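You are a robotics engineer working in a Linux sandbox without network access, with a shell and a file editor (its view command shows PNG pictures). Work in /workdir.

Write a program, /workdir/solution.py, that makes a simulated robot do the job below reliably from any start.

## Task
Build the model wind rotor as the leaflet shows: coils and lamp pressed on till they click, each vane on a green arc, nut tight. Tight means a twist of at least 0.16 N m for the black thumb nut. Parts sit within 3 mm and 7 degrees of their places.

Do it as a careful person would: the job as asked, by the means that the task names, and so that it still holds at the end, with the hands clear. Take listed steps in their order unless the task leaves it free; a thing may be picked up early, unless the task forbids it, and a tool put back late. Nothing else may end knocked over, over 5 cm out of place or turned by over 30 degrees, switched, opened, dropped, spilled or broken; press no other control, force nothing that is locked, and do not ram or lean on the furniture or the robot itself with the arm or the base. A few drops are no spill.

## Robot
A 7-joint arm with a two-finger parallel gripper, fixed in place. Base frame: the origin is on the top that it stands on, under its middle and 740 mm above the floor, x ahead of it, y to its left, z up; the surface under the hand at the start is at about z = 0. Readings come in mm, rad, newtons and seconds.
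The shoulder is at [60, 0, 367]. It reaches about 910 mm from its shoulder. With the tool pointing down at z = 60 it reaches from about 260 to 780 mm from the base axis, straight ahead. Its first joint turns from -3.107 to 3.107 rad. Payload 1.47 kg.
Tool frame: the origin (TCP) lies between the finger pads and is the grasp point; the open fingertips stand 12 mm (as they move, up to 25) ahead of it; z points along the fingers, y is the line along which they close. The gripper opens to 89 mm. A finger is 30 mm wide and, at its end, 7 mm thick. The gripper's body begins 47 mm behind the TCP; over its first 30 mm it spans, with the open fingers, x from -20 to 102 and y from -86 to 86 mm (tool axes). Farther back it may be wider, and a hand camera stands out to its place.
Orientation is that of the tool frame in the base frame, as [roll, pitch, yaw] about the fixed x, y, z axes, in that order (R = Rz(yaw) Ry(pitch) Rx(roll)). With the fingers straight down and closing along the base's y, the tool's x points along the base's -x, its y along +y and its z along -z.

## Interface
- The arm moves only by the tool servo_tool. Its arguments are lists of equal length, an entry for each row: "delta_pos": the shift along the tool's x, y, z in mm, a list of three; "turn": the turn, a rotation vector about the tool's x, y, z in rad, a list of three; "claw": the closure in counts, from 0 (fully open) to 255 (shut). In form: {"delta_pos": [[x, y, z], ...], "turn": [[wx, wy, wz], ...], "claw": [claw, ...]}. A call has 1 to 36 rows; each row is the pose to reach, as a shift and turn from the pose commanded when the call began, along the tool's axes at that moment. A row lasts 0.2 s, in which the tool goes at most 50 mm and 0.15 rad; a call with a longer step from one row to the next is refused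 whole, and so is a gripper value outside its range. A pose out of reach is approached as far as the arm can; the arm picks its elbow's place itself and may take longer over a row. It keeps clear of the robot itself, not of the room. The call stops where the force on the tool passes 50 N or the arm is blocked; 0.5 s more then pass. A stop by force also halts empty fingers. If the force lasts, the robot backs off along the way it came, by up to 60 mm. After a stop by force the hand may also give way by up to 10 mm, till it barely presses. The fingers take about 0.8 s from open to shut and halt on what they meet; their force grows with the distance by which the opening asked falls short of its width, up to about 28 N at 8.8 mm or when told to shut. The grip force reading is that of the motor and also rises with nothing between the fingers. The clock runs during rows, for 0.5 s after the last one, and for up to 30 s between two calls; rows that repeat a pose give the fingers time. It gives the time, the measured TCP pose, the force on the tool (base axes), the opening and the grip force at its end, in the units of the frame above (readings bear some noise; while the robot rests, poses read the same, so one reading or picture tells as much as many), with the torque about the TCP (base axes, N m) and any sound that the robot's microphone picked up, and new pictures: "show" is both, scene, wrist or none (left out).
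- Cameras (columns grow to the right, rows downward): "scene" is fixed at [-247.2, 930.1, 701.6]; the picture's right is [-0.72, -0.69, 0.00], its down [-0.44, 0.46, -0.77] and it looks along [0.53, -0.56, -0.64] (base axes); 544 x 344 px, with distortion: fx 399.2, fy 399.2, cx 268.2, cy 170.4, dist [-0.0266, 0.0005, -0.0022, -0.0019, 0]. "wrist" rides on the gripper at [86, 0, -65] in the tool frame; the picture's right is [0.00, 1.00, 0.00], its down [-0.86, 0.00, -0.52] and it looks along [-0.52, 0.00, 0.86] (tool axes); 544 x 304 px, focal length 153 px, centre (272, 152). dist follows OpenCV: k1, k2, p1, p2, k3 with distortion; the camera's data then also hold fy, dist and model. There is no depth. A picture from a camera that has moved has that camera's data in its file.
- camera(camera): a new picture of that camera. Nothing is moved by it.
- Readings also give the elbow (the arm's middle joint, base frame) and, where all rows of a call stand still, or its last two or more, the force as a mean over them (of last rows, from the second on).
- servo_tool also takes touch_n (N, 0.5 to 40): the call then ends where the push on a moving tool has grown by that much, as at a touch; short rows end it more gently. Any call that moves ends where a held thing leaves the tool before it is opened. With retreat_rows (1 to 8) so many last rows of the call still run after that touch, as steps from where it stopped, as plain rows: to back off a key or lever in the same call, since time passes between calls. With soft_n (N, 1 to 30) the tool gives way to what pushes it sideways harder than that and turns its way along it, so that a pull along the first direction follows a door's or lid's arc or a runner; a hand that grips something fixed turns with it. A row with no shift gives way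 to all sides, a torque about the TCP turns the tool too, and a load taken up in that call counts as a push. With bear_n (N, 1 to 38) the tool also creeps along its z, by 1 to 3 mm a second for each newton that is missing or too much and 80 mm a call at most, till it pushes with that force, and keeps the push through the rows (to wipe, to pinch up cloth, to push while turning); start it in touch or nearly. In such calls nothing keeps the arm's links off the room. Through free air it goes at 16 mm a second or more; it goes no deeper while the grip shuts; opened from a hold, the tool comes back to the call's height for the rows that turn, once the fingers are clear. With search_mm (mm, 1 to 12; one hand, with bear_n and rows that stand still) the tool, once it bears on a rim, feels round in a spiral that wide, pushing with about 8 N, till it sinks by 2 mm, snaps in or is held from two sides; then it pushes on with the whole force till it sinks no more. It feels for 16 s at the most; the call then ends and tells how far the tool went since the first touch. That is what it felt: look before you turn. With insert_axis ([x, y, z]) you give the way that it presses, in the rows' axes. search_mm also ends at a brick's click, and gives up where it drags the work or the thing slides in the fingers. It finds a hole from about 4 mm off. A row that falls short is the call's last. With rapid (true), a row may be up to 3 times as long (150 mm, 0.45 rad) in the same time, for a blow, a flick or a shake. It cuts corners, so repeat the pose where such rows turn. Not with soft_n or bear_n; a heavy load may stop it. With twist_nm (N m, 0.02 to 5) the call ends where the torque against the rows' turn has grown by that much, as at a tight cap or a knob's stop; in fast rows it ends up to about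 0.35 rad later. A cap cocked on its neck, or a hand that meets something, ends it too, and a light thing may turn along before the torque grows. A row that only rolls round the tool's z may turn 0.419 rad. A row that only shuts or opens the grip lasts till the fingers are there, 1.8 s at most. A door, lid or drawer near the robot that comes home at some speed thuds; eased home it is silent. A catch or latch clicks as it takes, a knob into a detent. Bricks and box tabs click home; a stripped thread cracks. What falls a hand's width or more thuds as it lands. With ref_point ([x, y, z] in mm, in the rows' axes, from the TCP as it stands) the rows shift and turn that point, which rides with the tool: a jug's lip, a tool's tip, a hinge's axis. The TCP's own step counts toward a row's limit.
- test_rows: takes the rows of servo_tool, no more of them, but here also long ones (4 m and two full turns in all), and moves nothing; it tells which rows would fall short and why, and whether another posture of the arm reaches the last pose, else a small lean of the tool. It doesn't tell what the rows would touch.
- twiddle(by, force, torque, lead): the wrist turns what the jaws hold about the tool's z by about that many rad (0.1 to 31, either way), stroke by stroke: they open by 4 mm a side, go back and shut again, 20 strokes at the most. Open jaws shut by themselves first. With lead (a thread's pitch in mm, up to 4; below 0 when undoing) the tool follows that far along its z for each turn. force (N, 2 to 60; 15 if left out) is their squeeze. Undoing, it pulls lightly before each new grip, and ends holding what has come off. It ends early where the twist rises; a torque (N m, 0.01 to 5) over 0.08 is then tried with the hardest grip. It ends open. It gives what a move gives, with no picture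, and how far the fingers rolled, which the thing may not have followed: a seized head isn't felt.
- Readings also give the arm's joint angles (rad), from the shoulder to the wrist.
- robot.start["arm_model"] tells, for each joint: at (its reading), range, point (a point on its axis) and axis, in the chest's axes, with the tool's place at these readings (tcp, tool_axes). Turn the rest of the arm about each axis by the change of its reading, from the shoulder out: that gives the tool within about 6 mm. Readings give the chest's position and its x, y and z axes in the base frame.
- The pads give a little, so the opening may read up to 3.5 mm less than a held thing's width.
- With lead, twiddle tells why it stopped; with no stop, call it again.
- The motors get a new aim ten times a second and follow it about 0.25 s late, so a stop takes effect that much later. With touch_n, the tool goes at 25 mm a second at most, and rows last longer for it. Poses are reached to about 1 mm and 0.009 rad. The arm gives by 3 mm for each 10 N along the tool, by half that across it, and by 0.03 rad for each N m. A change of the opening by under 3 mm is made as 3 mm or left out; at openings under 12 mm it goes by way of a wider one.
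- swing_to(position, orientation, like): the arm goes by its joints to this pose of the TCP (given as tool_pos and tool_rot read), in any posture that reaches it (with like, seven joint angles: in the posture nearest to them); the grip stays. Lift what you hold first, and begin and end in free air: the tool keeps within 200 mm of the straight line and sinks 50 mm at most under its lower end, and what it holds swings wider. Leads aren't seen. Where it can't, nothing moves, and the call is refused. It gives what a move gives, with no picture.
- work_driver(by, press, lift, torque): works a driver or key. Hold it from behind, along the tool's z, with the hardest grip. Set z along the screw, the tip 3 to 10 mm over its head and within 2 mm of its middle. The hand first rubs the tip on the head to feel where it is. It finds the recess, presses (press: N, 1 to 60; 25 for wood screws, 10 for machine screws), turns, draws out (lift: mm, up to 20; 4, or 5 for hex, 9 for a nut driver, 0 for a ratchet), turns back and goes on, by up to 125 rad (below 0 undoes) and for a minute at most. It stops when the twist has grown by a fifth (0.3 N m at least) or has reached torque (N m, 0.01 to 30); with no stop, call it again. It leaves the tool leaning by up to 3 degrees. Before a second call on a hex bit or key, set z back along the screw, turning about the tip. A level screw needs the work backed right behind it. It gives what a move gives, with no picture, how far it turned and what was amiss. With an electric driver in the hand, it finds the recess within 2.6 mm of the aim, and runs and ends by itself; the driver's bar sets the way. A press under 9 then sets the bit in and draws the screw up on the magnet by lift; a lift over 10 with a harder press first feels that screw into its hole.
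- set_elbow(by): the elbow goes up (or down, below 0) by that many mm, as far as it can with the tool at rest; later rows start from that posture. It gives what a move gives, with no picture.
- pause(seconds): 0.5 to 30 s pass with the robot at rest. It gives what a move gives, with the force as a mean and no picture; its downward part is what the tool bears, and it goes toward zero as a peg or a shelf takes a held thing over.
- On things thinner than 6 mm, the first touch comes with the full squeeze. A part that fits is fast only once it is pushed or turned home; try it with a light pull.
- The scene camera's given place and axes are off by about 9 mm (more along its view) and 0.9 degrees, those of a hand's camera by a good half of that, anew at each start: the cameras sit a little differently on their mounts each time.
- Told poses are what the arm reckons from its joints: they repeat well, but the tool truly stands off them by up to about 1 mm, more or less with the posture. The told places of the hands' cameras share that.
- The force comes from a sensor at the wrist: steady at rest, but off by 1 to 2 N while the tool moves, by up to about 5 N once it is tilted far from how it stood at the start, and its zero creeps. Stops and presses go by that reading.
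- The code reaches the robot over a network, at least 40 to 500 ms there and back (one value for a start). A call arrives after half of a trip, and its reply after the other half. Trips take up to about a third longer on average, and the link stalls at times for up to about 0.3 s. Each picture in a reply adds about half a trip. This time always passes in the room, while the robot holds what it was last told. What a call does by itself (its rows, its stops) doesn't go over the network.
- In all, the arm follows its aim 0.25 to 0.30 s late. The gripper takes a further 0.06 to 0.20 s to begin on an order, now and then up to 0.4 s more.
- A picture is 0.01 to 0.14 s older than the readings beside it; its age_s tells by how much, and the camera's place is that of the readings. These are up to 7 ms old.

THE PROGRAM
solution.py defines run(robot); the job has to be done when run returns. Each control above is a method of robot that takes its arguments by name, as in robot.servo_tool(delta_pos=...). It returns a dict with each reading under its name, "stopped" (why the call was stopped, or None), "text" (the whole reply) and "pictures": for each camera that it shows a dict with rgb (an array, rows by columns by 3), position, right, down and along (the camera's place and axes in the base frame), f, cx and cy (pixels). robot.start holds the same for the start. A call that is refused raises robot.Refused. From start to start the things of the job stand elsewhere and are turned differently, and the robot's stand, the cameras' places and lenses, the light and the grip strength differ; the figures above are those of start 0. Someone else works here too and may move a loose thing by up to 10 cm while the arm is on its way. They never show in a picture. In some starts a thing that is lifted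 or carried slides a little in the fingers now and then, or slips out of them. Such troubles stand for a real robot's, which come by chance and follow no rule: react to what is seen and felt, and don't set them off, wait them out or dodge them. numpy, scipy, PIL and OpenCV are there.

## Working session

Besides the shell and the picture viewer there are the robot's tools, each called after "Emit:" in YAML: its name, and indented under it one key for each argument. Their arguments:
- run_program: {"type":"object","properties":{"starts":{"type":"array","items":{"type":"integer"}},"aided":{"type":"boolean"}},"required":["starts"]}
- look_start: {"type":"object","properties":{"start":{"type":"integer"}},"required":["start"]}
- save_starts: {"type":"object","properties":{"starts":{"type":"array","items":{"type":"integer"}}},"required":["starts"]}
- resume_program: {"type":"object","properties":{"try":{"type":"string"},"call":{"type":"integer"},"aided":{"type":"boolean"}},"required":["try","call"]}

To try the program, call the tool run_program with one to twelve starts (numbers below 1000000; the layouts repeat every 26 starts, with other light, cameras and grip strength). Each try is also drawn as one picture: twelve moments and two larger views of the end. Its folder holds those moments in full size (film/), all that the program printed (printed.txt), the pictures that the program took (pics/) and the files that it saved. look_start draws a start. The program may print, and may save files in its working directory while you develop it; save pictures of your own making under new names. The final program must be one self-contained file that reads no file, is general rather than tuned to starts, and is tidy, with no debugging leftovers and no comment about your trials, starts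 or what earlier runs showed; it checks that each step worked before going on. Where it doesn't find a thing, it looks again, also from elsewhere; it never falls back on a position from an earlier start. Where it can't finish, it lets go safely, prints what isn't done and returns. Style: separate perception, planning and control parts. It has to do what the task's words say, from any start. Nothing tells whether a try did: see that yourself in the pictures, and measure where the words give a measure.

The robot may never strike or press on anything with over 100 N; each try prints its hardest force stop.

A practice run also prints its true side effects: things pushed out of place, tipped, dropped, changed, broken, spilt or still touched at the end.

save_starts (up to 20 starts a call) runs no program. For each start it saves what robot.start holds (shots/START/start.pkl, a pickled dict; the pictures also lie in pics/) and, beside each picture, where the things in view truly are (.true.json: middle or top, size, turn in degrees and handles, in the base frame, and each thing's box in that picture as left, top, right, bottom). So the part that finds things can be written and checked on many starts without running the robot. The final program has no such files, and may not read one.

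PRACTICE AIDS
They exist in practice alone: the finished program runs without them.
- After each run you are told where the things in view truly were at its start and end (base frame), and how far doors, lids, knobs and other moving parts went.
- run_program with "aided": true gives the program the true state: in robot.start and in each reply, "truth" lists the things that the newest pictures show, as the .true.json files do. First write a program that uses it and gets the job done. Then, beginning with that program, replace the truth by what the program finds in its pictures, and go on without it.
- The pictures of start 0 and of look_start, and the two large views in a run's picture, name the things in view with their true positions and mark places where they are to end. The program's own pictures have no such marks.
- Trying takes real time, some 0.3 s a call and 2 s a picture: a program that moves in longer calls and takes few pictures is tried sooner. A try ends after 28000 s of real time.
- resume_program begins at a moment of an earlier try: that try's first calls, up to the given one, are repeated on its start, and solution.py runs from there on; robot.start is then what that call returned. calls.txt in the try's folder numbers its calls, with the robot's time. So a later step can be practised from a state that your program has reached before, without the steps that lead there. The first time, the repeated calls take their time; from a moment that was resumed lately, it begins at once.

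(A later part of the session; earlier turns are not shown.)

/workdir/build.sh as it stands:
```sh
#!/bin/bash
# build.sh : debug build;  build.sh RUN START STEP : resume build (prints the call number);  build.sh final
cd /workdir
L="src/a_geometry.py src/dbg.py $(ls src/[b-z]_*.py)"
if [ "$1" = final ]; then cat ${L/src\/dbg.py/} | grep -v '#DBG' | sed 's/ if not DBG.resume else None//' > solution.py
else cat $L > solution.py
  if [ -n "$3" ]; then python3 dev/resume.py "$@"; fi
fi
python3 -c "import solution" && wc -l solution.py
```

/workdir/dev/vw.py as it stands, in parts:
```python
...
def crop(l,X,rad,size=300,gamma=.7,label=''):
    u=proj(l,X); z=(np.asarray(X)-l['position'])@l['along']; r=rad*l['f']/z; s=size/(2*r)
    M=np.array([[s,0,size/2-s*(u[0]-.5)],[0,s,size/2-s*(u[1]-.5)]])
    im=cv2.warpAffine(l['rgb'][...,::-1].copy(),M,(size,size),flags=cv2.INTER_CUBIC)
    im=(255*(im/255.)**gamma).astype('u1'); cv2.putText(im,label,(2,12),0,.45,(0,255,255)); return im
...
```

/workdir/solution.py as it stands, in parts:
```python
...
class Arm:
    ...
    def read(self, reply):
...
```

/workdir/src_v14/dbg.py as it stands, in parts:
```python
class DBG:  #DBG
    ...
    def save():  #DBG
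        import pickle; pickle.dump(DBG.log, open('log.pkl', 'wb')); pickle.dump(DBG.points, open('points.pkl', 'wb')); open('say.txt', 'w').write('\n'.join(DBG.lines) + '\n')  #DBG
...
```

```bash
cd /workdir && cp -r src src_v15 && ./build.sh final && python3 dev/unused.py; grep -n -i -E 'dbg|truth|traceback' solution.py; wc -l solution.py; python3 -c "import ast;ast.parse(open('solution.py').read())"; head -40 solution.py
```

```text
2585 solution.py
def never used run
seen_from 201 {'eye'}
148 25
2585 solution.py
"""Builds the model wind rotor from its kit, in the order of the leaflet.

Perception fits the edges of the parts' models to pictures of the hand camera. Planning chooses grips, stopovers and
routes in a model of the scene. Control moves the arm and seats each part by feel. The job at the end of the file
checks every step, and looks and tries again after a setback.
"""
import contextlib
import functools
import heapq
import itertools
import math

import cv2
import numpy as np
from scipy import ndimage
from scipy.optimize import linear_sum_assignment
from scipy.spatial import Delaunay
from scipy.spatial.transform import Rotation

# ======================================================================================
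# Geometry (mm and rad; a pose is a 4 x 4 matrix)
# ======================================================================================

EX, EY, EZ = np.eye(3)
DEG = math.pi / 180


def norm(v):
    return np.linalg.norm(v, axis=-1)


def unit(v):
    v = np.asarray(v, float)
    return v / np.maximum(norm(v), 1e-12)[..., None]


def heading(angle):
    return np.stack([np.cos(angle), np.sin(angle), np.zeros_like(angle)], -1)
```

```bash
cd /workdir && grep -n "def seen_from" -A12 solution.py | head -60; cat dev/unused.py | head -40; grep -n "#" solution.py | grep -v "^\S*# ===" | head -60
```

```text
201:    def seen_from(self, eye):
202-        return self.rows
203-
204-
205-class Flank:
206-    """The outlines of a cone with foot and head at (radius, z), where its normal's y exceeds facing."""
207-
208-    def __init__(self, foot, head, at=(0, 0), cue=ANY, facing=-2.0):
209-        foot, head = np.array(foot, float), np.array(head, float)
210-        self.profile = foot + np.outer(shares(norm(head - foot) / 3), head - foot)
211-        self.slope, self.at, self.cue, self.facing = unit(head - foot), at_height(at, 0), cue, facing
212-
213:    def seen_from(self, eye):
214-        eye = eye - self.at
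215-        (radius, z), (dr, dz) = self.profile[0], self.slope
216-        cosine = (radius * dz - (z - eye[2]) * dr) / (dz * max(norm(eye[:2]), 1e-6))
217-        sides = [np.zeros((0, 3, 3))]
218-        for sign in (-1, 1) if abs(cosine) < 1 else ():
219-            out = heading(azimuth(eye) + sign * math.acos(cosine))
220-            points = self.at + np.outer(self.profile[:, 0], out) + np.outer(self.profile[:, 1], EZ)
221-            if out[1] > self.facing:
222-                sides.append(np.stack(np.broadcast_arrays(points, out * dr + EZ * dz, out * dz - EZ * dr), 1))
223-        return np.concatenate(sides)
224-
225-
import ast, re, collections
src = open('/workdir/solution.py').read(); tree = ast.parse(src)
words = collections.Counter(re.findall(r'[A-Za-z_]\w*', src))
for n in ast.walk(tree):
    if isinstance(n, (ast.FunctionDef, ast.ClassDef)) and words[n.name] < 2 and not n.name.startswith('__'): print('unused def', n.name)
    if isinstance(n, (ast.Import, ast.ImportFrom)):
        for a in n.names:
            if words[(a.asname or a.name)] < 2: print('unused import', a.name)
loads = {n.id for n in ast.walk(tree) if isinstance(n, ast.Name) and isinstance(n.ctx, ast.Load)}
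attrs = {n.attr for n in ast.walk(tree) if isinstance(n, ast.Attribute) and isinstance(n.ctx, ast.Load)}
for n in ast.walk(tree):
    if isinstance(n, ast.Attribute) and isinstance(n.ctx, ast.Store) and n.attr not in attrs: print('attr never read', n.attr, n.lineno)
    if isinstance(n, (ast.FunctionDef, ast.ClassDef)) and n.name not in loads | attrs and not n.name.startswith('__'): print('def never used', n.name)
for n in tree.body:
    if isinstance(n, ast.Assign):
        for t in ast.walk(n):
            if isinstance(t, ast.Name) and isinstance(t.ctx, ast.Store) and t.id not in loads: print('global unused', t.id)
for f in ast.walk(tree):
    if isinstance(f, ast.FunctionDef):
        l = {n.id for n in ast.walk(f) if isinstance(n, ast.Name) and isinstance(n.ctx, ast.Load)}
        s = {n.id for n in ast.walk(f) if isinstance(n, ast.Name) and isinstance(n.ctx, ast.Store)} | {a.arg for a in f.args.args}
        u = s - l - {'_', 'self'}
        if u: print(f.name, f.lineno, u)
print(max(map(len, src.splitlines())), sum(len(l) > 130 for l in src.splitlines()))
21:# Geometry (mm and rad; a pose is a 4 x 4 matrix)
189:# Models of the kit's parts, the furniture and the hand
192:ANY, DARK, LIGHT, GREEN = range(4)  # what tells the inner side of an edge from the outer
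395:WIDEST = 89  # the gripper's opening
399:PINS = [np.array([x, y, BASE_TOP]) for x, y in [(80.6, -56.2), *itertools.product((26.3, -26.3), repeat=2)]]  # the lamp's first
431:# Perception: pictures, and the fit of a model's edges to them
434:# How far a pose may give, along and about the base's x, y and z.
613:# Perception: finding things in a chart of the table
734:# Turns about a shape's own axis that a pattern cannot tell apart.
739:# The share of a part in some tone at which it is ruled out, and at which it is fully believed.
742:LYING_TINTS = {VANE: ("green", 0.5, 0.97), TUBE: ("spot", 0.1, 0.4)}  # these hold as well for a part that lies
743:TABLE_COLOUR = np.array([0.454, 0.5, 0.507])  # as a share of white
762:    if thing.shape is TUBE:  # its sides mirror the table, and any two parallel lines would pass for them
768:        if tone in ("yellow", "red"):  # a fold in a rag has its own colour all round it
858:    return score, pose @ make_pose(unit(carry(inverse(pose), view.eye)) * [2, 2, -2])  # blur thins the posts, as distance does
869:    blur = 2.5 * unit(ends.top - view.eye)  # blur makes it look that much farther off
1018:    if white.max() > 228:  # an overexposed plate loses its hue, which the table then has to give
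1059:# Planning: the arm's postures, free room and routes
1066:FOLDED = 3.155  # the elbow's end stop; the arm gets a little closer still by tilting its elbow aside
1220:                limit = min(limit, 4 * room + 10 if thing.shape is BACKDROP else room)  # the backdrop has its own margin
1273:# Planning: grips, places and viewpoints
1276:PLAY = 10  # how much wider than a part the fingers open
1624:# Control
1748:MOST_MOVE, MOST_DRAG = 110, 60  # how far someone else may move a thing, and the hand a board
1768:    # ---- going
1825:    # ---- looking
1938:    # ---- taking and putting
2189:# The job
2195:THREAD_START, PITCH, NUT_STROKE, TWIST = 8, 1.25, 2.0, 0.23  # mm above the nut's seat, mm, rad, N m
2207:    # ---- finding the parts
2304:    # ---- getting a part into the hand
2390:    # ---- the steps
2582:        except Exception as error:  # whatever went wrong, the hand is to end empty and clear
```

Emit:
run_program:
  starts: [192,193,194,195,196,197,198,199]

```text
start 192: the program ran to its end; ended at 1587 s after 1063 calls; force stops 0; side effects: none; picture: runs/045_start192/film.png
truly, at the start (base frame, mm): rotor base middle [273.0, 132.0, 92.0], turned -86.0 degrees; brass bearing middle [274.0, 559.0, 17.0], turned -16.0 degrees; black magnet disc middle [287.0, -227.0, 20.0], turned -89.0 degrees; white rotor plate middle [209.0, -105.0, 15.0], turned -89.0 degrees; green rotor plate middle [361.0, -103.0, 15.0], turned -89.0 degrees; spacer tube middle [427.0, -250.0, 41.0], turned 142.0 degrees; red collar middle [263.0, 496.0, 11.0], turned 166.0 degrees; rotor vane middle [393.0, 601.0, 17.0], turned 32.0 degrees; rotor vane middle [422.0, 336.0, 18.0], turned 90.0 degrees; rotor vane middle [374.0, 433.0, 20.0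], turned -150.0 degrees; rotor vane middle [353.0, 299.0, 15.0], turned -108.0 degrees; copper coil middle [227.0, 559.0, 15.0], turned -2.0 degrees; copper coil middle [96.0, 476.0, 9.0], turned -55.0 degrees; copper coil middle [204.0, 405.0, 15.0], turned -91.0 degrees; copper coil middle [62.0, 343.0, 9.0], turned -55.0 degrees; yellow signal lamp middle [235.0, 266.0, 10.0], turned -118.0 degrees
truly, at the end (base frame, mm): rotor base middle [273.0, 132.0, 92.0], turned -86.0 degrees; white rotor plate middle [274.0, 132.0, 60.0], turned -56.0 degrees; green rotor plate middle [273.0, 132.0, 151.0], turned -57.0 degrees; red collar middle [272.0, 132.0, 165.0], turned 131.0 degrees; rotor vane middle [309.0, 161.0, 100.0], turned 33.0 degrees; rotor vane middle [244.0, 167.0, 100.0], turned 124.0 degrees; rotor vane middle [238.0, 102.0, 100.0], turned 34.0 degrees; yellow signal lamp middle [223.0, 49.0, 39.0], turned -39.0 degrees; black thumb nut middle [273.0, 132.0, 178.0], turned 137.0 degrees; leaflet middle [585.0, 140.0, 133.0], turned -90.0 degrees; disc board middle [286.0, -159.0, 13.0], turned -89.0 degrees; vane board middle [315.0, 445.0, 7.0], turned -90.0 degrees
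Setback: a part was not where it had been
The rotor is built.

start 193: the program ran to its end; ended at 1795 s after 1194 calls; force stops 0; side effects: none; picture: runs/045_start193/film.png
truly, at the start (base frame, mm): rotor base middle [313.0, -180.0, 92.0], turned -153.0 degrees; brass bearing middle [530.0, 155.0, 17.0], turned -135.0 degrees; black magnet disc middle [17.0, -417.0, 20.0], turned -130.0 degrees; white rotor plate middle [38.0, -274.0, 15.0], turned -130.0 degrees; green rotor plate middle [154.0, -371.0, 15.0], turned -130.0 degrees; spacer tube middle [98.0, -488.0, 41.0], turned -27.0 degrees; red collar middle [488.0, 113.0, 11.0], turned -135.0 degrees; rotor vane middle [597.0, -83.0, 15.0], turned 150.0 degrees; rotor vane middle [413.0, 7.0, 18.0], turned 103.0 degrees; rotor vane middle [665.0, 119.0, 15.0], turned -93.0 degrees; rotor vane middle [496.0, -149.0, 17.0], turned 155.0 degrees; copper coil middle [418.0, 101.0, 15.0], turned 159.0 degrees; copper coil middle [394.0, 245.0, 9.0], turned 34.0 degrees; copper coil middle [341.0, 86.0, 15.0], turned -21.0 degrees; copper coil middle [319.0, 25.0, 9.0], turned -157.0 degrees; yellow signal lamp middle [420.0, -75.0, 10.0], turned -143.0 degrees
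truly, at the end (base frame, mm): rotor base middle [312.0, -178.0, 92.0], turned -154.0 degrees; black magnet disc middle [312.0, -178.0, 57.0], turned -34.0 degrees; white rotor plate middle [312.0, -178.0, 60.0], turned -34.0 degrees; green rotor plate middle [312.0, -179.0, 151.0], turned -124.0 degrees; spacer tube middle [312.0, -178.0, 106.0], turned 34.0 degrees; red collar middle [311.0, -178.0, 165.0], turned 73.0 degrees; rotor vane middle [271.0, -156.0, 100.0], turned -33.0 degrees; rotor vane middle [290.0, -219.0, 100.0], turned -123.0 degrees; rotor vane middle [353.0, -200.0, 100.0], turned 146.0 degrees; yellow signal lamp middle [216.0, -164.0, 39.0], turned 129.0 degrees; black thumb nut middle [312.0, -178.0, 178.0], turned 161.0 degrees; leaflet middle [477.0, -350.0, 133.0], turned -135.0 degrees; disc board middle [60.0, -365.0, 13.0], turned -130.0 degrees
Setback: a part slipped out of the fingers
Setback: a part slipped out of the fingers
The rotor is built.

start 194: the program ran to its end; ended at 1533 s after 1045 calls; force stops 0; side effects: none; picture: runs/045_start194/film.png
truly, at the start (base frame, mm): rotor base middle [346.0, 132.0, 92.0], turned -84.0 degrees; brass bearing middle [265.0, 535.0, 17.0], turned -90.0 degrees; black magnet disc middle [293.0, -271.0, 20.0], turned -82.0 degrees; white rotor plate middle [201.0, -160.0, 15.0], turned -82.0 degrees; green rotor plate middle [351.0, -139.0, 15.0], turned -82.0 degrees; spacer tube middle [385.0, -287.0, 41.0], turned -161.0 degrees; red collar middle [265.0, 475.0, 11.0], turned -90.0 degrees; rotor vane middle [493.0, 399.0, 17.0], turned 71.0 degrees; rotor vane middle [331.0, 298.0, 18.0], turned -20.0 degrees; rotor vane middle [466.0, 552.0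, 15.0], turned -170.0 degrees; rotor vane middle [232.0, 183.0, 10.0], turned 172.0 degrees; copper coil middle [56.0, 457.0, 9.0], turned -3.0 degrees; copper coil middle [110.0, 484.0, 9.0], turned 155.0 degrees; copper coil middle [177.0, 344.0, 15.0], turned -88.0 degrees; copper coil middle [53.0, 357.0, 9.0], turned 69.0 degrees; yellow signal lamp middle [338.0, 430.0, 17.0], turned -79.0 degrees
truly, at the end (base frame, mm): rotor base middle [346.0, 132.0, 92.0], turned -84.0 degrees; white rotor plate middle [345.0, 132.0, 60.0], turned -71.0 degrees; green rotor plate middle [346.0, 132.0, 151.0], turned -71.0 degrees; red collar middle [345.0, 132.0, 165.0], turned -55.0 degrees; rotor vane middle [387.0, 152.0, 100.0], turned -161.0 degrees; rotor vane middle [325.0, 174.0, 100.0], turned -70.0 degrees; rotor vane middle [303.0, 113.0, 100.0], turned 19.0 degrees; rotor vane middle [365.0, 91.0, 100.0], turned -70.0 degrees; yellow signal lamp middle [299.0, 47.0, 39.0], turned -7.0 degrees; black thumb nut middle [346.0, 132.0, 178.0], turned -6.0 degrees; leaflet middle [589.0, 122.0, 133.0], turned -90.0 degrees; disc board middle [284.0, -204.0, 13.0], turned -82.0 degrees
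The rotor is built.

start 195: the program ran to its end; ended at 1883 s after 1185 calls; force stops 0; side effects: none; picture: runs/045_start195/film.png
truly, at the start (base frame, mm): rotor base middle [306.0, 75.0, 92.0], turned 171.0 degrees; brass bearing middle [271.0, 524.0, 17.0], turned -159.0 degrees; black magnet disc middle [315.0, -233.0, 20.0], turned -90.0 degrees; white rotor plate middle [239.0, -110.0, 15.0], turned -90.0 degrees; green rotor plate middle [391.0, -110.0, 15.0], turned -90.0 degrees; spacer tube middle [431.0, -309.0, 35.0], turned 179.0 degrees; red collar middle [265.0, 475.0, 11.0], turned -90.0 degrees; rotor vane middle [475.0, 450.0, 15.0], turned 162.0 degrees; rotor vane middle [278.0, 415.0, 16.0], turned -104.0 degrees; rotor vane middle [417.0, 559.0, 18.0], turned -83.0 degrees; rotor vane middle [438.0, 225.0, 10.0], turned 12.0 degrees; copper coil middle [69.0, 451.0, 9.0], turned -48.0 degrees; copper coil middle [7.0, 476.0, 9.0], turned 17.0 degrees; copper coil middle [196.0, 294.0, 9.0], turned 169.0 degrees; copper coil middle [98.0, 335.0, 9.0], turned 175.0 degrees; yellow signal lamp middle [438.0, 334.0, 16.0], turned -163.0 degrees
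truly, at the end (base frame, mm): rotor base middle [305.0, 76.0, 92.0], turned 171.0 degrees; white rotor plate middle [305.0, 76.0, 60.0], turned -91.0 degrees; green rotor plate middle [305.0, 76.0, 151.0], turned -90.0 degrees; spacer tube middle [305.0, 76.0, 106.0], turned -118.0 degrees; red collar middle [305.0, 76.0, 165.0], turned -45.0 degrees; rotor vane middle [259.0, 71.0, 100.0], turned 1.0 degrees; rotor vane middle [310.0, 31.0, 100.0], turned 91.0 degrees; rotor vane middle [301.0, 122.0, 100.0], turned -90.0 degrees; rotor vane middle [351.0, 80.0, 100.0], turned 179.0 degrees; copper coil middle [283.0, 105.0, 31.0], turned 163.0 degrees; yellow signal lamp middle [235.0, 142.0, 39.0], turned 59.0 degrees; black thumb nut middle [305.0, 76.0, 178.0], turned -62.0 degrees; leaflet middle [585.0, 140.0, 133.0], turned -90.0 degrees; disc board middle [315.0, -165.0, 13.0], turned -90.0 degrees; vane board middle [315.0, 444.0, 7.0], turned -90.0 degrees
Setback: the coil is no longer where it was
Setback: a part was not where it had been
The rotor is built.

start 196: the program ran to its end; ended at 3851 s after 2368 calls; force stops 0; side effects: none; picture: runs/045_start196/film.png
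truly, at the start (base frame, mm): rotor base middle [359.0, 80.0, 92.0], turned -73.0 degrees; brass bearing middle [278.0, 514.0, 17.0], turned 168.0 degrees; black magnet disc middle [278.0, -277.0, 20.0], turned -98.0 degrees; white rotor plate middle [219.0, -145.0, 15.0], turned -98.0 degrees; green rotor plate middle [370.0, -165.0, 15.0], turned -98.0 degrees; spacer tube middle [405.0, -308.0, 41.0], turned 150.0 degrees; red collar middle [272.0, 439.0, 11.0], turned 155.0 degrees; rotor vane middle [430.0, 527.0, 20.0], turned 49.0 degrees; rotor vane middle [426.0, 235.0, 17.0], turned -2.0 degrees; rotor vane middle [357.0, 399.0, 16.0], turned -73.0 degrees; rotor vane middle [314.0, 283.0, 19.0], turned 26.0 degrees; copper coil middle [88.0, 499.0, 9.0], turned 118.0 degrees; copper coil middle [111.0, 432.0, 9.0], turned -42.0 degrees; copper coil middle [74.0, 294.0, 9.0], turned -133.0 degrees; copper coil middle [98.0, 348.0, 9.0], turned 60.0 degrees; black thumb nut middle [437.0, 388.0, 14.0], turned -76.0 degrees
truly, at the end (base frame, mm): rotor base middle [359.0, 80.0, 92.0], turned -73.0 degrees; white rotor plate middle [358.0, 80.0, 60.0], turned -94.0 degrees; green rotor plate middle [358.0, 80.0, 151.0], turned -4.0 degrees; rotor vane middle [357.0, 126.0, 100.0], turned 86.0 degrees; rotor vane middle [313.0, 78.0, 100.0], turned 176.0 degrees; rotor vane middle [405.0, 82.0, 100.0], turned 176.0 degrees; yellow signal lamp middle [330.0, -12.0, 39.0], turned -18.0 degrees; black thumb nut middle [359.0, 80.0, 178.0], turned -25.0 degrees; leaflet middle [596.0, 121.0, 133.0], turned -90.0 degrees; disc board middle [286.0, -226.0, 13.0], turned -98.0 degrees
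Setback: the fingers missed the lamp
Setback: a part was not where it had been
Setback: a part was not where it had been
Setback: a part slipped out of the fingers
Setback: a part was not where it had been
Setback: the fingers missed the vane
Setback: a part was not where it had been
Setback: the fingers missed the vane
Setback: a part slipped out of the fingers
Setback: there is no way to the vane's place
Setback: the fingers missed the vane
Setback: a part was not where it had been
The rotor is built.

start 197: the program ran to its end; ended at 1615 s after 1091 calls; force stops 0; side effects: none; picture: runs/045_start197/film.png
truly, at the start (base frame, mm): rotor base middle [298.0, 208.0, 92.0], turned 18.0 degrees; brass bearing middle [265.0, 585.0, 17.0], turned -90.0 degrees; black magnet disc middle [297.0, -191.0, 20.0], turned -90.0 degrees; white rotor plate middle [222.0, -68.0, 15.0], turned -90.0 degrees; green rotor plate middle [374.0, -69.0, 15.0], turned -90.0 degrees; spacer tube middle [402.0, -245.0, 41.0], turned -6.0 degrees; red collar middle [265.0, 525.0, 11.0], turned -90.0 degrees; rotor vane middle [478.0, 568.0, 15.0], turned -160.0 degrees; rotor vane middle [361.0, 367.0, 20.0], turned -58.0 degrees; rotor vane middle [337.0, 602.0, 16.0], turned 86.0 degrees; rotor vane middle [386.0, 521.0, 20.0], turned 149.0 degrees; copper coil middle [220.0, 610.0, 15.0], turned 41.0 degrees; copper coil middle [32.0, 529.0, 9.0], turned 148.0 degrees; copper coil middle [96.0, 377.0, 9.0], turned 175.0 degrees; copper coil middle [178.0, 469.0, 15.0], turned 131.0 degrees; yellow signal lamp middle [312.0, 381.0, 16.0], turned -94.0 degrees
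truly, at the end (base frame, mm): rotor base middle [298.0, 205.0, 92.0], turned 16.0 degrees; white rotor plate middle [297.0, 205.0, 60.0], turned -59.0 degrees; green rotor plate middle [298.0, 205.0, 151.0], turned -60.0 degrees; rotor vane middle [260.0, 177.0, 100.0], turned 31.0 degrees; rotor vane middle [335.0, 232.0, 100.0], turned 31.0 degrees; rotor vane middle [270.0, 241.0, 100.0], turned 121.0 degrees; rotor vane middle [325.0, 168.0, 100.0], turned 121.0 degrees; yellow signal lamp middle [390.0, 174.0, 39.0], turned -43.0 degrees; black thumb nut middle [298.0, 205.0, 178.0], turned 52.0 degrees; leaflet middle [588.0, 198.0, 133.0], turned -91.0 degrees; disc board middle [298.0, -123.0, 13.0], turned -90.0 degrees
Setback: the lamp didn't click
The rotor is built.

start 198: the program ran to its end; ended at 2280 s after 1294 calls; force stops 0; side effects: none; picture: runs/045_start198/film.png
truly, at the start (base frame, mm): rotor base middle [257.0, 56.0, 92.0], turned 157.0 degrees; brass bearing middle [215.0, 435.0, 17.0], turned -90.0 degrees; black magnet disc middle [230.0, -336.0, 20.0], turned -87.0 degrees; white rotor plate middle [147.0, -217.0, 15.0], turned -87.0 degrees; green rotor plate middle [299.0, -209.0, 15.0], turned -87.0 degrees; spacer tube middle [395.0, -319.0, 35.0], turned -35.0 degrees; red collar middle [215.0, 375.0, 11.0], turned -90.0 degrees; rotor vane middle [357.0, 470.0, 18.0], turned 107.0 degrees; rotor vane middle [250.0, 210.0, 13.0], turned -87.0 degrees; rotor vane middle [413.0, 329.0, 20.0], turned -152.0 degrees; rotor vane middle [335.0, 360.0, 20.0], turned 124.0 degrees; copper coil middle [20.0, 367.0, 9.0], turned 77.0 degrees; copper coil middle [129.0, 449.0, 15.0], turned -20.0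 degrees; copper coil middle [155.0, 253.0, 15.0], turned 151.0 degrees; copper coil middle [24.0, 255.0, 9.0], turned -15.0 degrees; yellow signal lamp middle [215.0, 255.0, 23.0], turned 90.0 degrees
truly, at the end (base frame, mm): rotor base middle [257.0, 56.0, 92.0], turned 156.0 degrees; white rotor plate middle [257.0, 56.0, 60.0], turned 20.0 degrees; green rotor plate middle [257.0, 56.0, 151.0], turned -71.0 degrees; red collar middle [257.0, 57.0, 165.0], turned -142.0 degrees; rotor vane middle [299.0, 76.0, 100.0], turned -160.0 degrees; rotor vane middle [215.0, 36.0, 100.0], turned 19.0 degrees; rotor vane middle [237.0, 98.0, 100.0], turned -71.0 degrees; yellow signal lamp middle [206.0, 139.0, 39.0], turned 37.0 degrees; black thumb nut middle [257.0, 56.0, 178.0], turned -150.0 degrees; leaflet middle [535.0, 40.0, 133.0], turned -90.0 degrees; vane board middle [265.0, 345.0, 7.0], turned -90.0 degrees
Setback: the vane's pins didn't find the holder
The rotor is built.

start 199: the program ran to its end; ended at 1926 s after 1225 calls; force stops 0; side effects: none; picture: runs/045_start199/film.png
truly, at the start (base frame, mm): rotor base middle [374.0, 81.0, 92.0], turned -89.0 degrees; brass bearing middle [265.0, 485.0, 17.0], turned -90.0 degrees; black magnet disc middle [300.0, -267.0, 20.0], turned -80.0 degrees; white rotor plate middle [205.0, -158.0, 15.0], turned -80.0 degrees; green rotor plate middle [354.0, -133.0, 15.0], turned -80.0 degrees; spacer tube middle [411.0, -266.0, 41.0], turned -80.0 degrees; red collar middle [265.0, 425.0, 11.0], turned -90.0 degrees; rotor vane middle [353.0, 514.0, 20.0], turned 48.0 degrees; rotor vane middle [388.0, 427.0, 17.0], turned 6.0 degrees; rotor vane middle [397.0, 560.0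, 15.0], turned -47.0 degrees; rotor vane middle [277.0, 327.0, 16.0], turned 111.0 degrees; copper coil middle [56.0, 426.0, 9.0], turned 33.0 degrees; copper coil middle [188.0, 458.0, 15.0], turned 14.0 degrees; copper coil middle [124.0, 302.0, 9.0], turned -161.0 degrees; copper coil middle [68.0, 326.0, 9.0], turned -124.0 degrees; yellow signal lamp middle [437.0, 219.0, 11.0], turned 85.0 degrees
truly, at the end (base frame, mm): rotor base middle [374.0, 81.0, 92.0], turned -89.0 degrees; white rotor plate middle [374.0, 82.0, 60.0], turned 16.0 degrees; green rotor plate middle [374.0, 81.0, 151.0], turned -74.0 degrees; red collar middle [374.0, 81.0, 165.0], turned -104.0 degrees; rotor vane middle [416.0, 99.0, 100.0], turned 16.0 degrees; rotor vane middle [331.0, 65.0, 100.0], turned 16.0 degrees; rotor vane middle [391.0, 39.0, 100.0], turned -74.0 degrees; rotor vane middle [356.0, 125.0, 100.0], turned -75.0 degrees; yellow signal lamp middle [321.0, 0.0, 39.0], turned 110.0 degrees; black thumb nut middle [374.0, 81.0, 178.0], turned -108.0 degrees; leaflet middle [585.0, 90.0, 133.0], turned -90.0 degrees; disc board middle [289.0, -200.0, 13.0], turned -80.0 degrees
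Setback: there is no place to look from
Setback: there is no place to look from
Setback: there is no place to look from
Setback: there is no place to look from
Setback: a part slipped out of the fingers
Setback: the vane doesn't stand in its holder
The rotor is built.
```

```bash
cd /workdir && md5sum solution.py && cp solution.py solution_final_v15.py && ls runs/045_start196 runs/045_start196/film && cat runs/045_start196/printed.txt | head -40
```

```text
6e872b47b301e1db0975c10d945b866c  solution.py
runs/045_start196:
calls.txt
film
film.png
pics
printed.txt
solution.py

runs/045_start196/film:
00_0s.png
01_102s.png
02_172s.png
03_290s.png
04_544s.png
05_843s.png
06_1354s.png
07_1672s.png
08_2062s.png
09_2543s.png
10_3131s.png
11_3851s.png
Setback: the fingers missed the lamp
Setback: a part was not where it had been
Setback: a part was not where it had been
Setback: a part slipped out of the fingers
Setback: a part was not where it had been
Setback: the fingers missed the vane
Setback: a part was not where it had been
Setback: the fingers missed the vane
Setback: a part slipped out of the fingers
Setback: there is no way to the vane's place
Setback: the fingers missed the vane
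Setback: a part was not where it had been
The rotor is built.
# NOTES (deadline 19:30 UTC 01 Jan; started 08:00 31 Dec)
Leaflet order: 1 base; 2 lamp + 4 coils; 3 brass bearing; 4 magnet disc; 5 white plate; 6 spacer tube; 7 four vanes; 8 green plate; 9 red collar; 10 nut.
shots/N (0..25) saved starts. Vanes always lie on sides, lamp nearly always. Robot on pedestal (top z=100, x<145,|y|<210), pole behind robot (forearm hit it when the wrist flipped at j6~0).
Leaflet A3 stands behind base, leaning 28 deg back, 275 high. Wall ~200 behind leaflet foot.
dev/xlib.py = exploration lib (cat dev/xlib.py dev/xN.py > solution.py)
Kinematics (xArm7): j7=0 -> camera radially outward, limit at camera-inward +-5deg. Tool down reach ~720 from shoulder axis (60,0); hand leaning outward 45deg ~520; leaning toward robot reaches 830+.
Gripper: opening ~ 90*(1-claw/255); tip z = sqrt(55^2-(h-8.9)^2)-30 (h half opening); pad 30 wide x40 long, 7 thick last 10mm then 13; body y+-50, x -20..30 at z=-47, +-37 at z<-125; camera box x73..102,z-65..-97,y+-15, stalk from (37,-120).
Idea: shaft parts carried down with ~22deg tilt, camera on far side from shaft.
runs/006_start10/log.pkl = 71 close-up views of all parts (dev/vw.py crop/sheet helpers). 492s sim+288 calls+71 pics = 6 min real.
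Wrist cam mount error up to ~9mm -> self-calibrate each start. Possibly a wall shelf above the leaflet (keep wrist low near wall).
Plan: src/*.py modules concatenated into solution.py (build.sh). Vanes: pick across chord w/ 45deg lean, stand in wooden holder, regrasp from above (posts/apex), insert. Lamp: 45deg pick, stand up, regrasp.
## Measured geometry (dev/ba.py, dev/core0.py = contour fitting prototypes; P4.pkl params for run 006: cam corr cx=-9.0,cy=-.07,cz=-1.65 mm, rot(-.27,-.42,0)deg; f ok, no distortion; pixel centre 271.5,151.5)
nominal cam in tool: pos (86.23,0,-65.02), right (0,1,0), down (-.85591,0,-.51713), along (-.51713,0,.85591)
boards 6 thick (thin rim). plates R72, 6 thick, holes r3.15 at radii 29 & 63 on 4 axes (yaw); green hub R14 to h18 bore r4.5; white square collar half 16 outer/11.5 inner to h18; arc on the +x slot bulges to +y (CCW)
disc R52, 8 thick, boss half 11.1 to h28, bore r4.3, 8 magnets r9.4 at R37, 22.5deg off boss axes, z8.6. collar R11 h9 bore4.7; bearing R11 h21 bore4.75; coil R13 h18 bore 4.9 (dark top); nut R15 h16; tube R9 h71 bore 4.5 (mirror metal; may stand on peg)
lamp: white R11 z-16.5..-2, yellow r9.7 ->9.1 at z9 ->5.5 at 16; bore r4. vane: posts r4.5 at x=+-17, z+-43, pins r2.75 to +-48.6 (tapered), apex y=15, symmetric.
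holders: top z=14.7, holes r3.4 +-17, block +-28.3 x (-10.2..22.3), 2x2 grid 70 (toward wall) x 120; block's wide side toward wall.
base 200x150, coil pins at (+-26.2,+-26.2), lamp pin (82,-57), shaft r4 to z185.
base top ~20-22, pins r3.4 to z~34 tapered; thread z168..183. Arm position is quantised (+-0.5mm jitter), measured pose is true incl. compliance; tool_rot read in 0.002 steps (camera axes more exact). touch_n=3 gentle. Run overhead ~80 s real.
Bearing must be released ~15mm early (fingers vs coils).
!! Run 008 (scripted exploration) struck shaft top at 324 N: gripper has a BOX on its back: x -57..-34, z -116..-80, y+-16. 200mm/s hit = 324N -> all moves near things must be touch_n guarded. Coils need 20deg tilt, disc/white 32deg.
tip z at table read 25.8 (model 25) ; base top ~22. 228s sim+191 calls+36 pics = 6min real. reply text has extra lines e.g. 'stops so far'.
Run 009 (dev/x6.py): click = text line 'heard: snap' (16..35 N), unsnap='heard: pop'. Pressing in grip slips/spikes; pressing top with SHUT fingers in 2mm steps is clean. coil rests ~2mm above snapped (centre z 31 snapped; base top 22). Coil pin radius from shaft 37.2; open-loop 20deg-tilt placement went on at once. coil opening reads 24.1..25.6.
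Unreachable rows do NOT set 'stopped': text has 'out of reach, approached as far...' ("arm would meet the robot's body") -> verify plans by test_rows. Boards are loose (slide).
Stand (same in base frame at all starts): x -125..145, y -125..215, z 60..100; pole (-85,170) r32. Shelf: underside z~650, front edge 80 in front of leaflet foot.
## Design
a_geometry, b_parts (Shape models), c_perception (View, Chart=top-down multi-view map + template match, contour fit), d_planning (analytic IK j3=0, clearance, route), e_control (Arm), f_task. Lines with '#DBG' are stripped for the final build.
Looks with vertical tool (wide FOV), pre-grasp picture verifies, in-hand picture detects slides. Lamp: tilted grasp straight onto its pin, release, press w/ shut fingers. relocate() when no feasible grasp.
```

View /workdir/runs/045_start196/film.png

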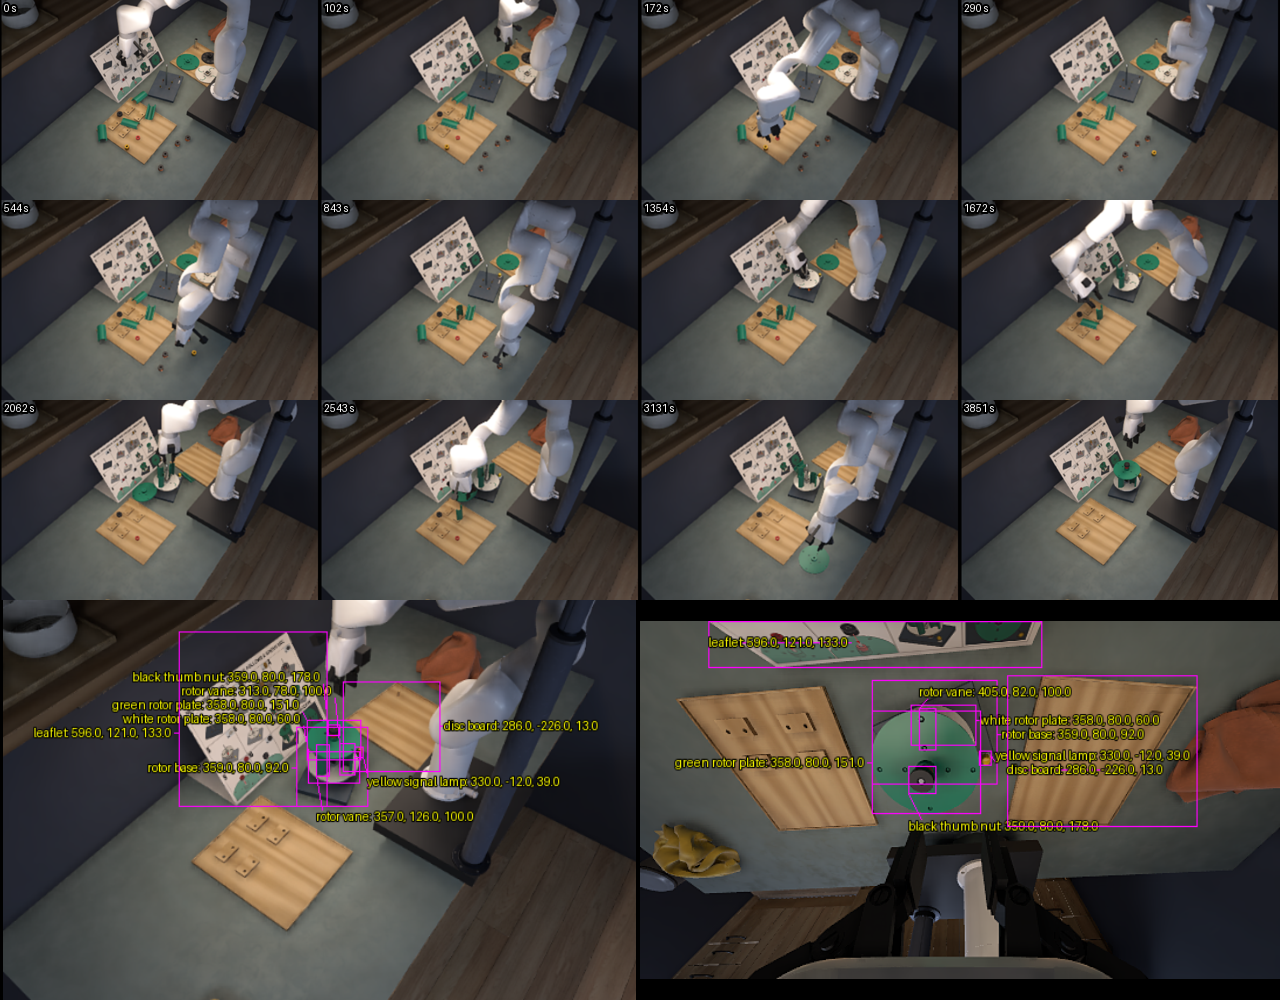

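```bash
cd /workdir && python3 - <<'E'
from PIL import Image
ims=[Image.open(f'/workdir/runs/045_start{s}/film.png').convert('RGB') for s in (192,193,194,195,197,198,199)]
W=Image.new('RGB',(1280,4*400))
import glob
W=Image.new('RGB',(4*400,2*400))
for i,s in enumerate((192,193,194,195,196,197,198,199)):
    f=sorted(glob.glob(f'/workdir/runs/045_start{s}/film/11_*'))[0]
    im=Image.open(f).convert('RGB'); w,h=im.size
    im=im.crop((int(w*.25),0,int(w*.25)+int(h*.8),int(h*.8))).resize((400,400),Image.LANCZOS)
    W.paste(im,((i%4)*400,(i//4)*400))
W.save('/tmp/ends045.png')
E
```

```text
(no output)
```

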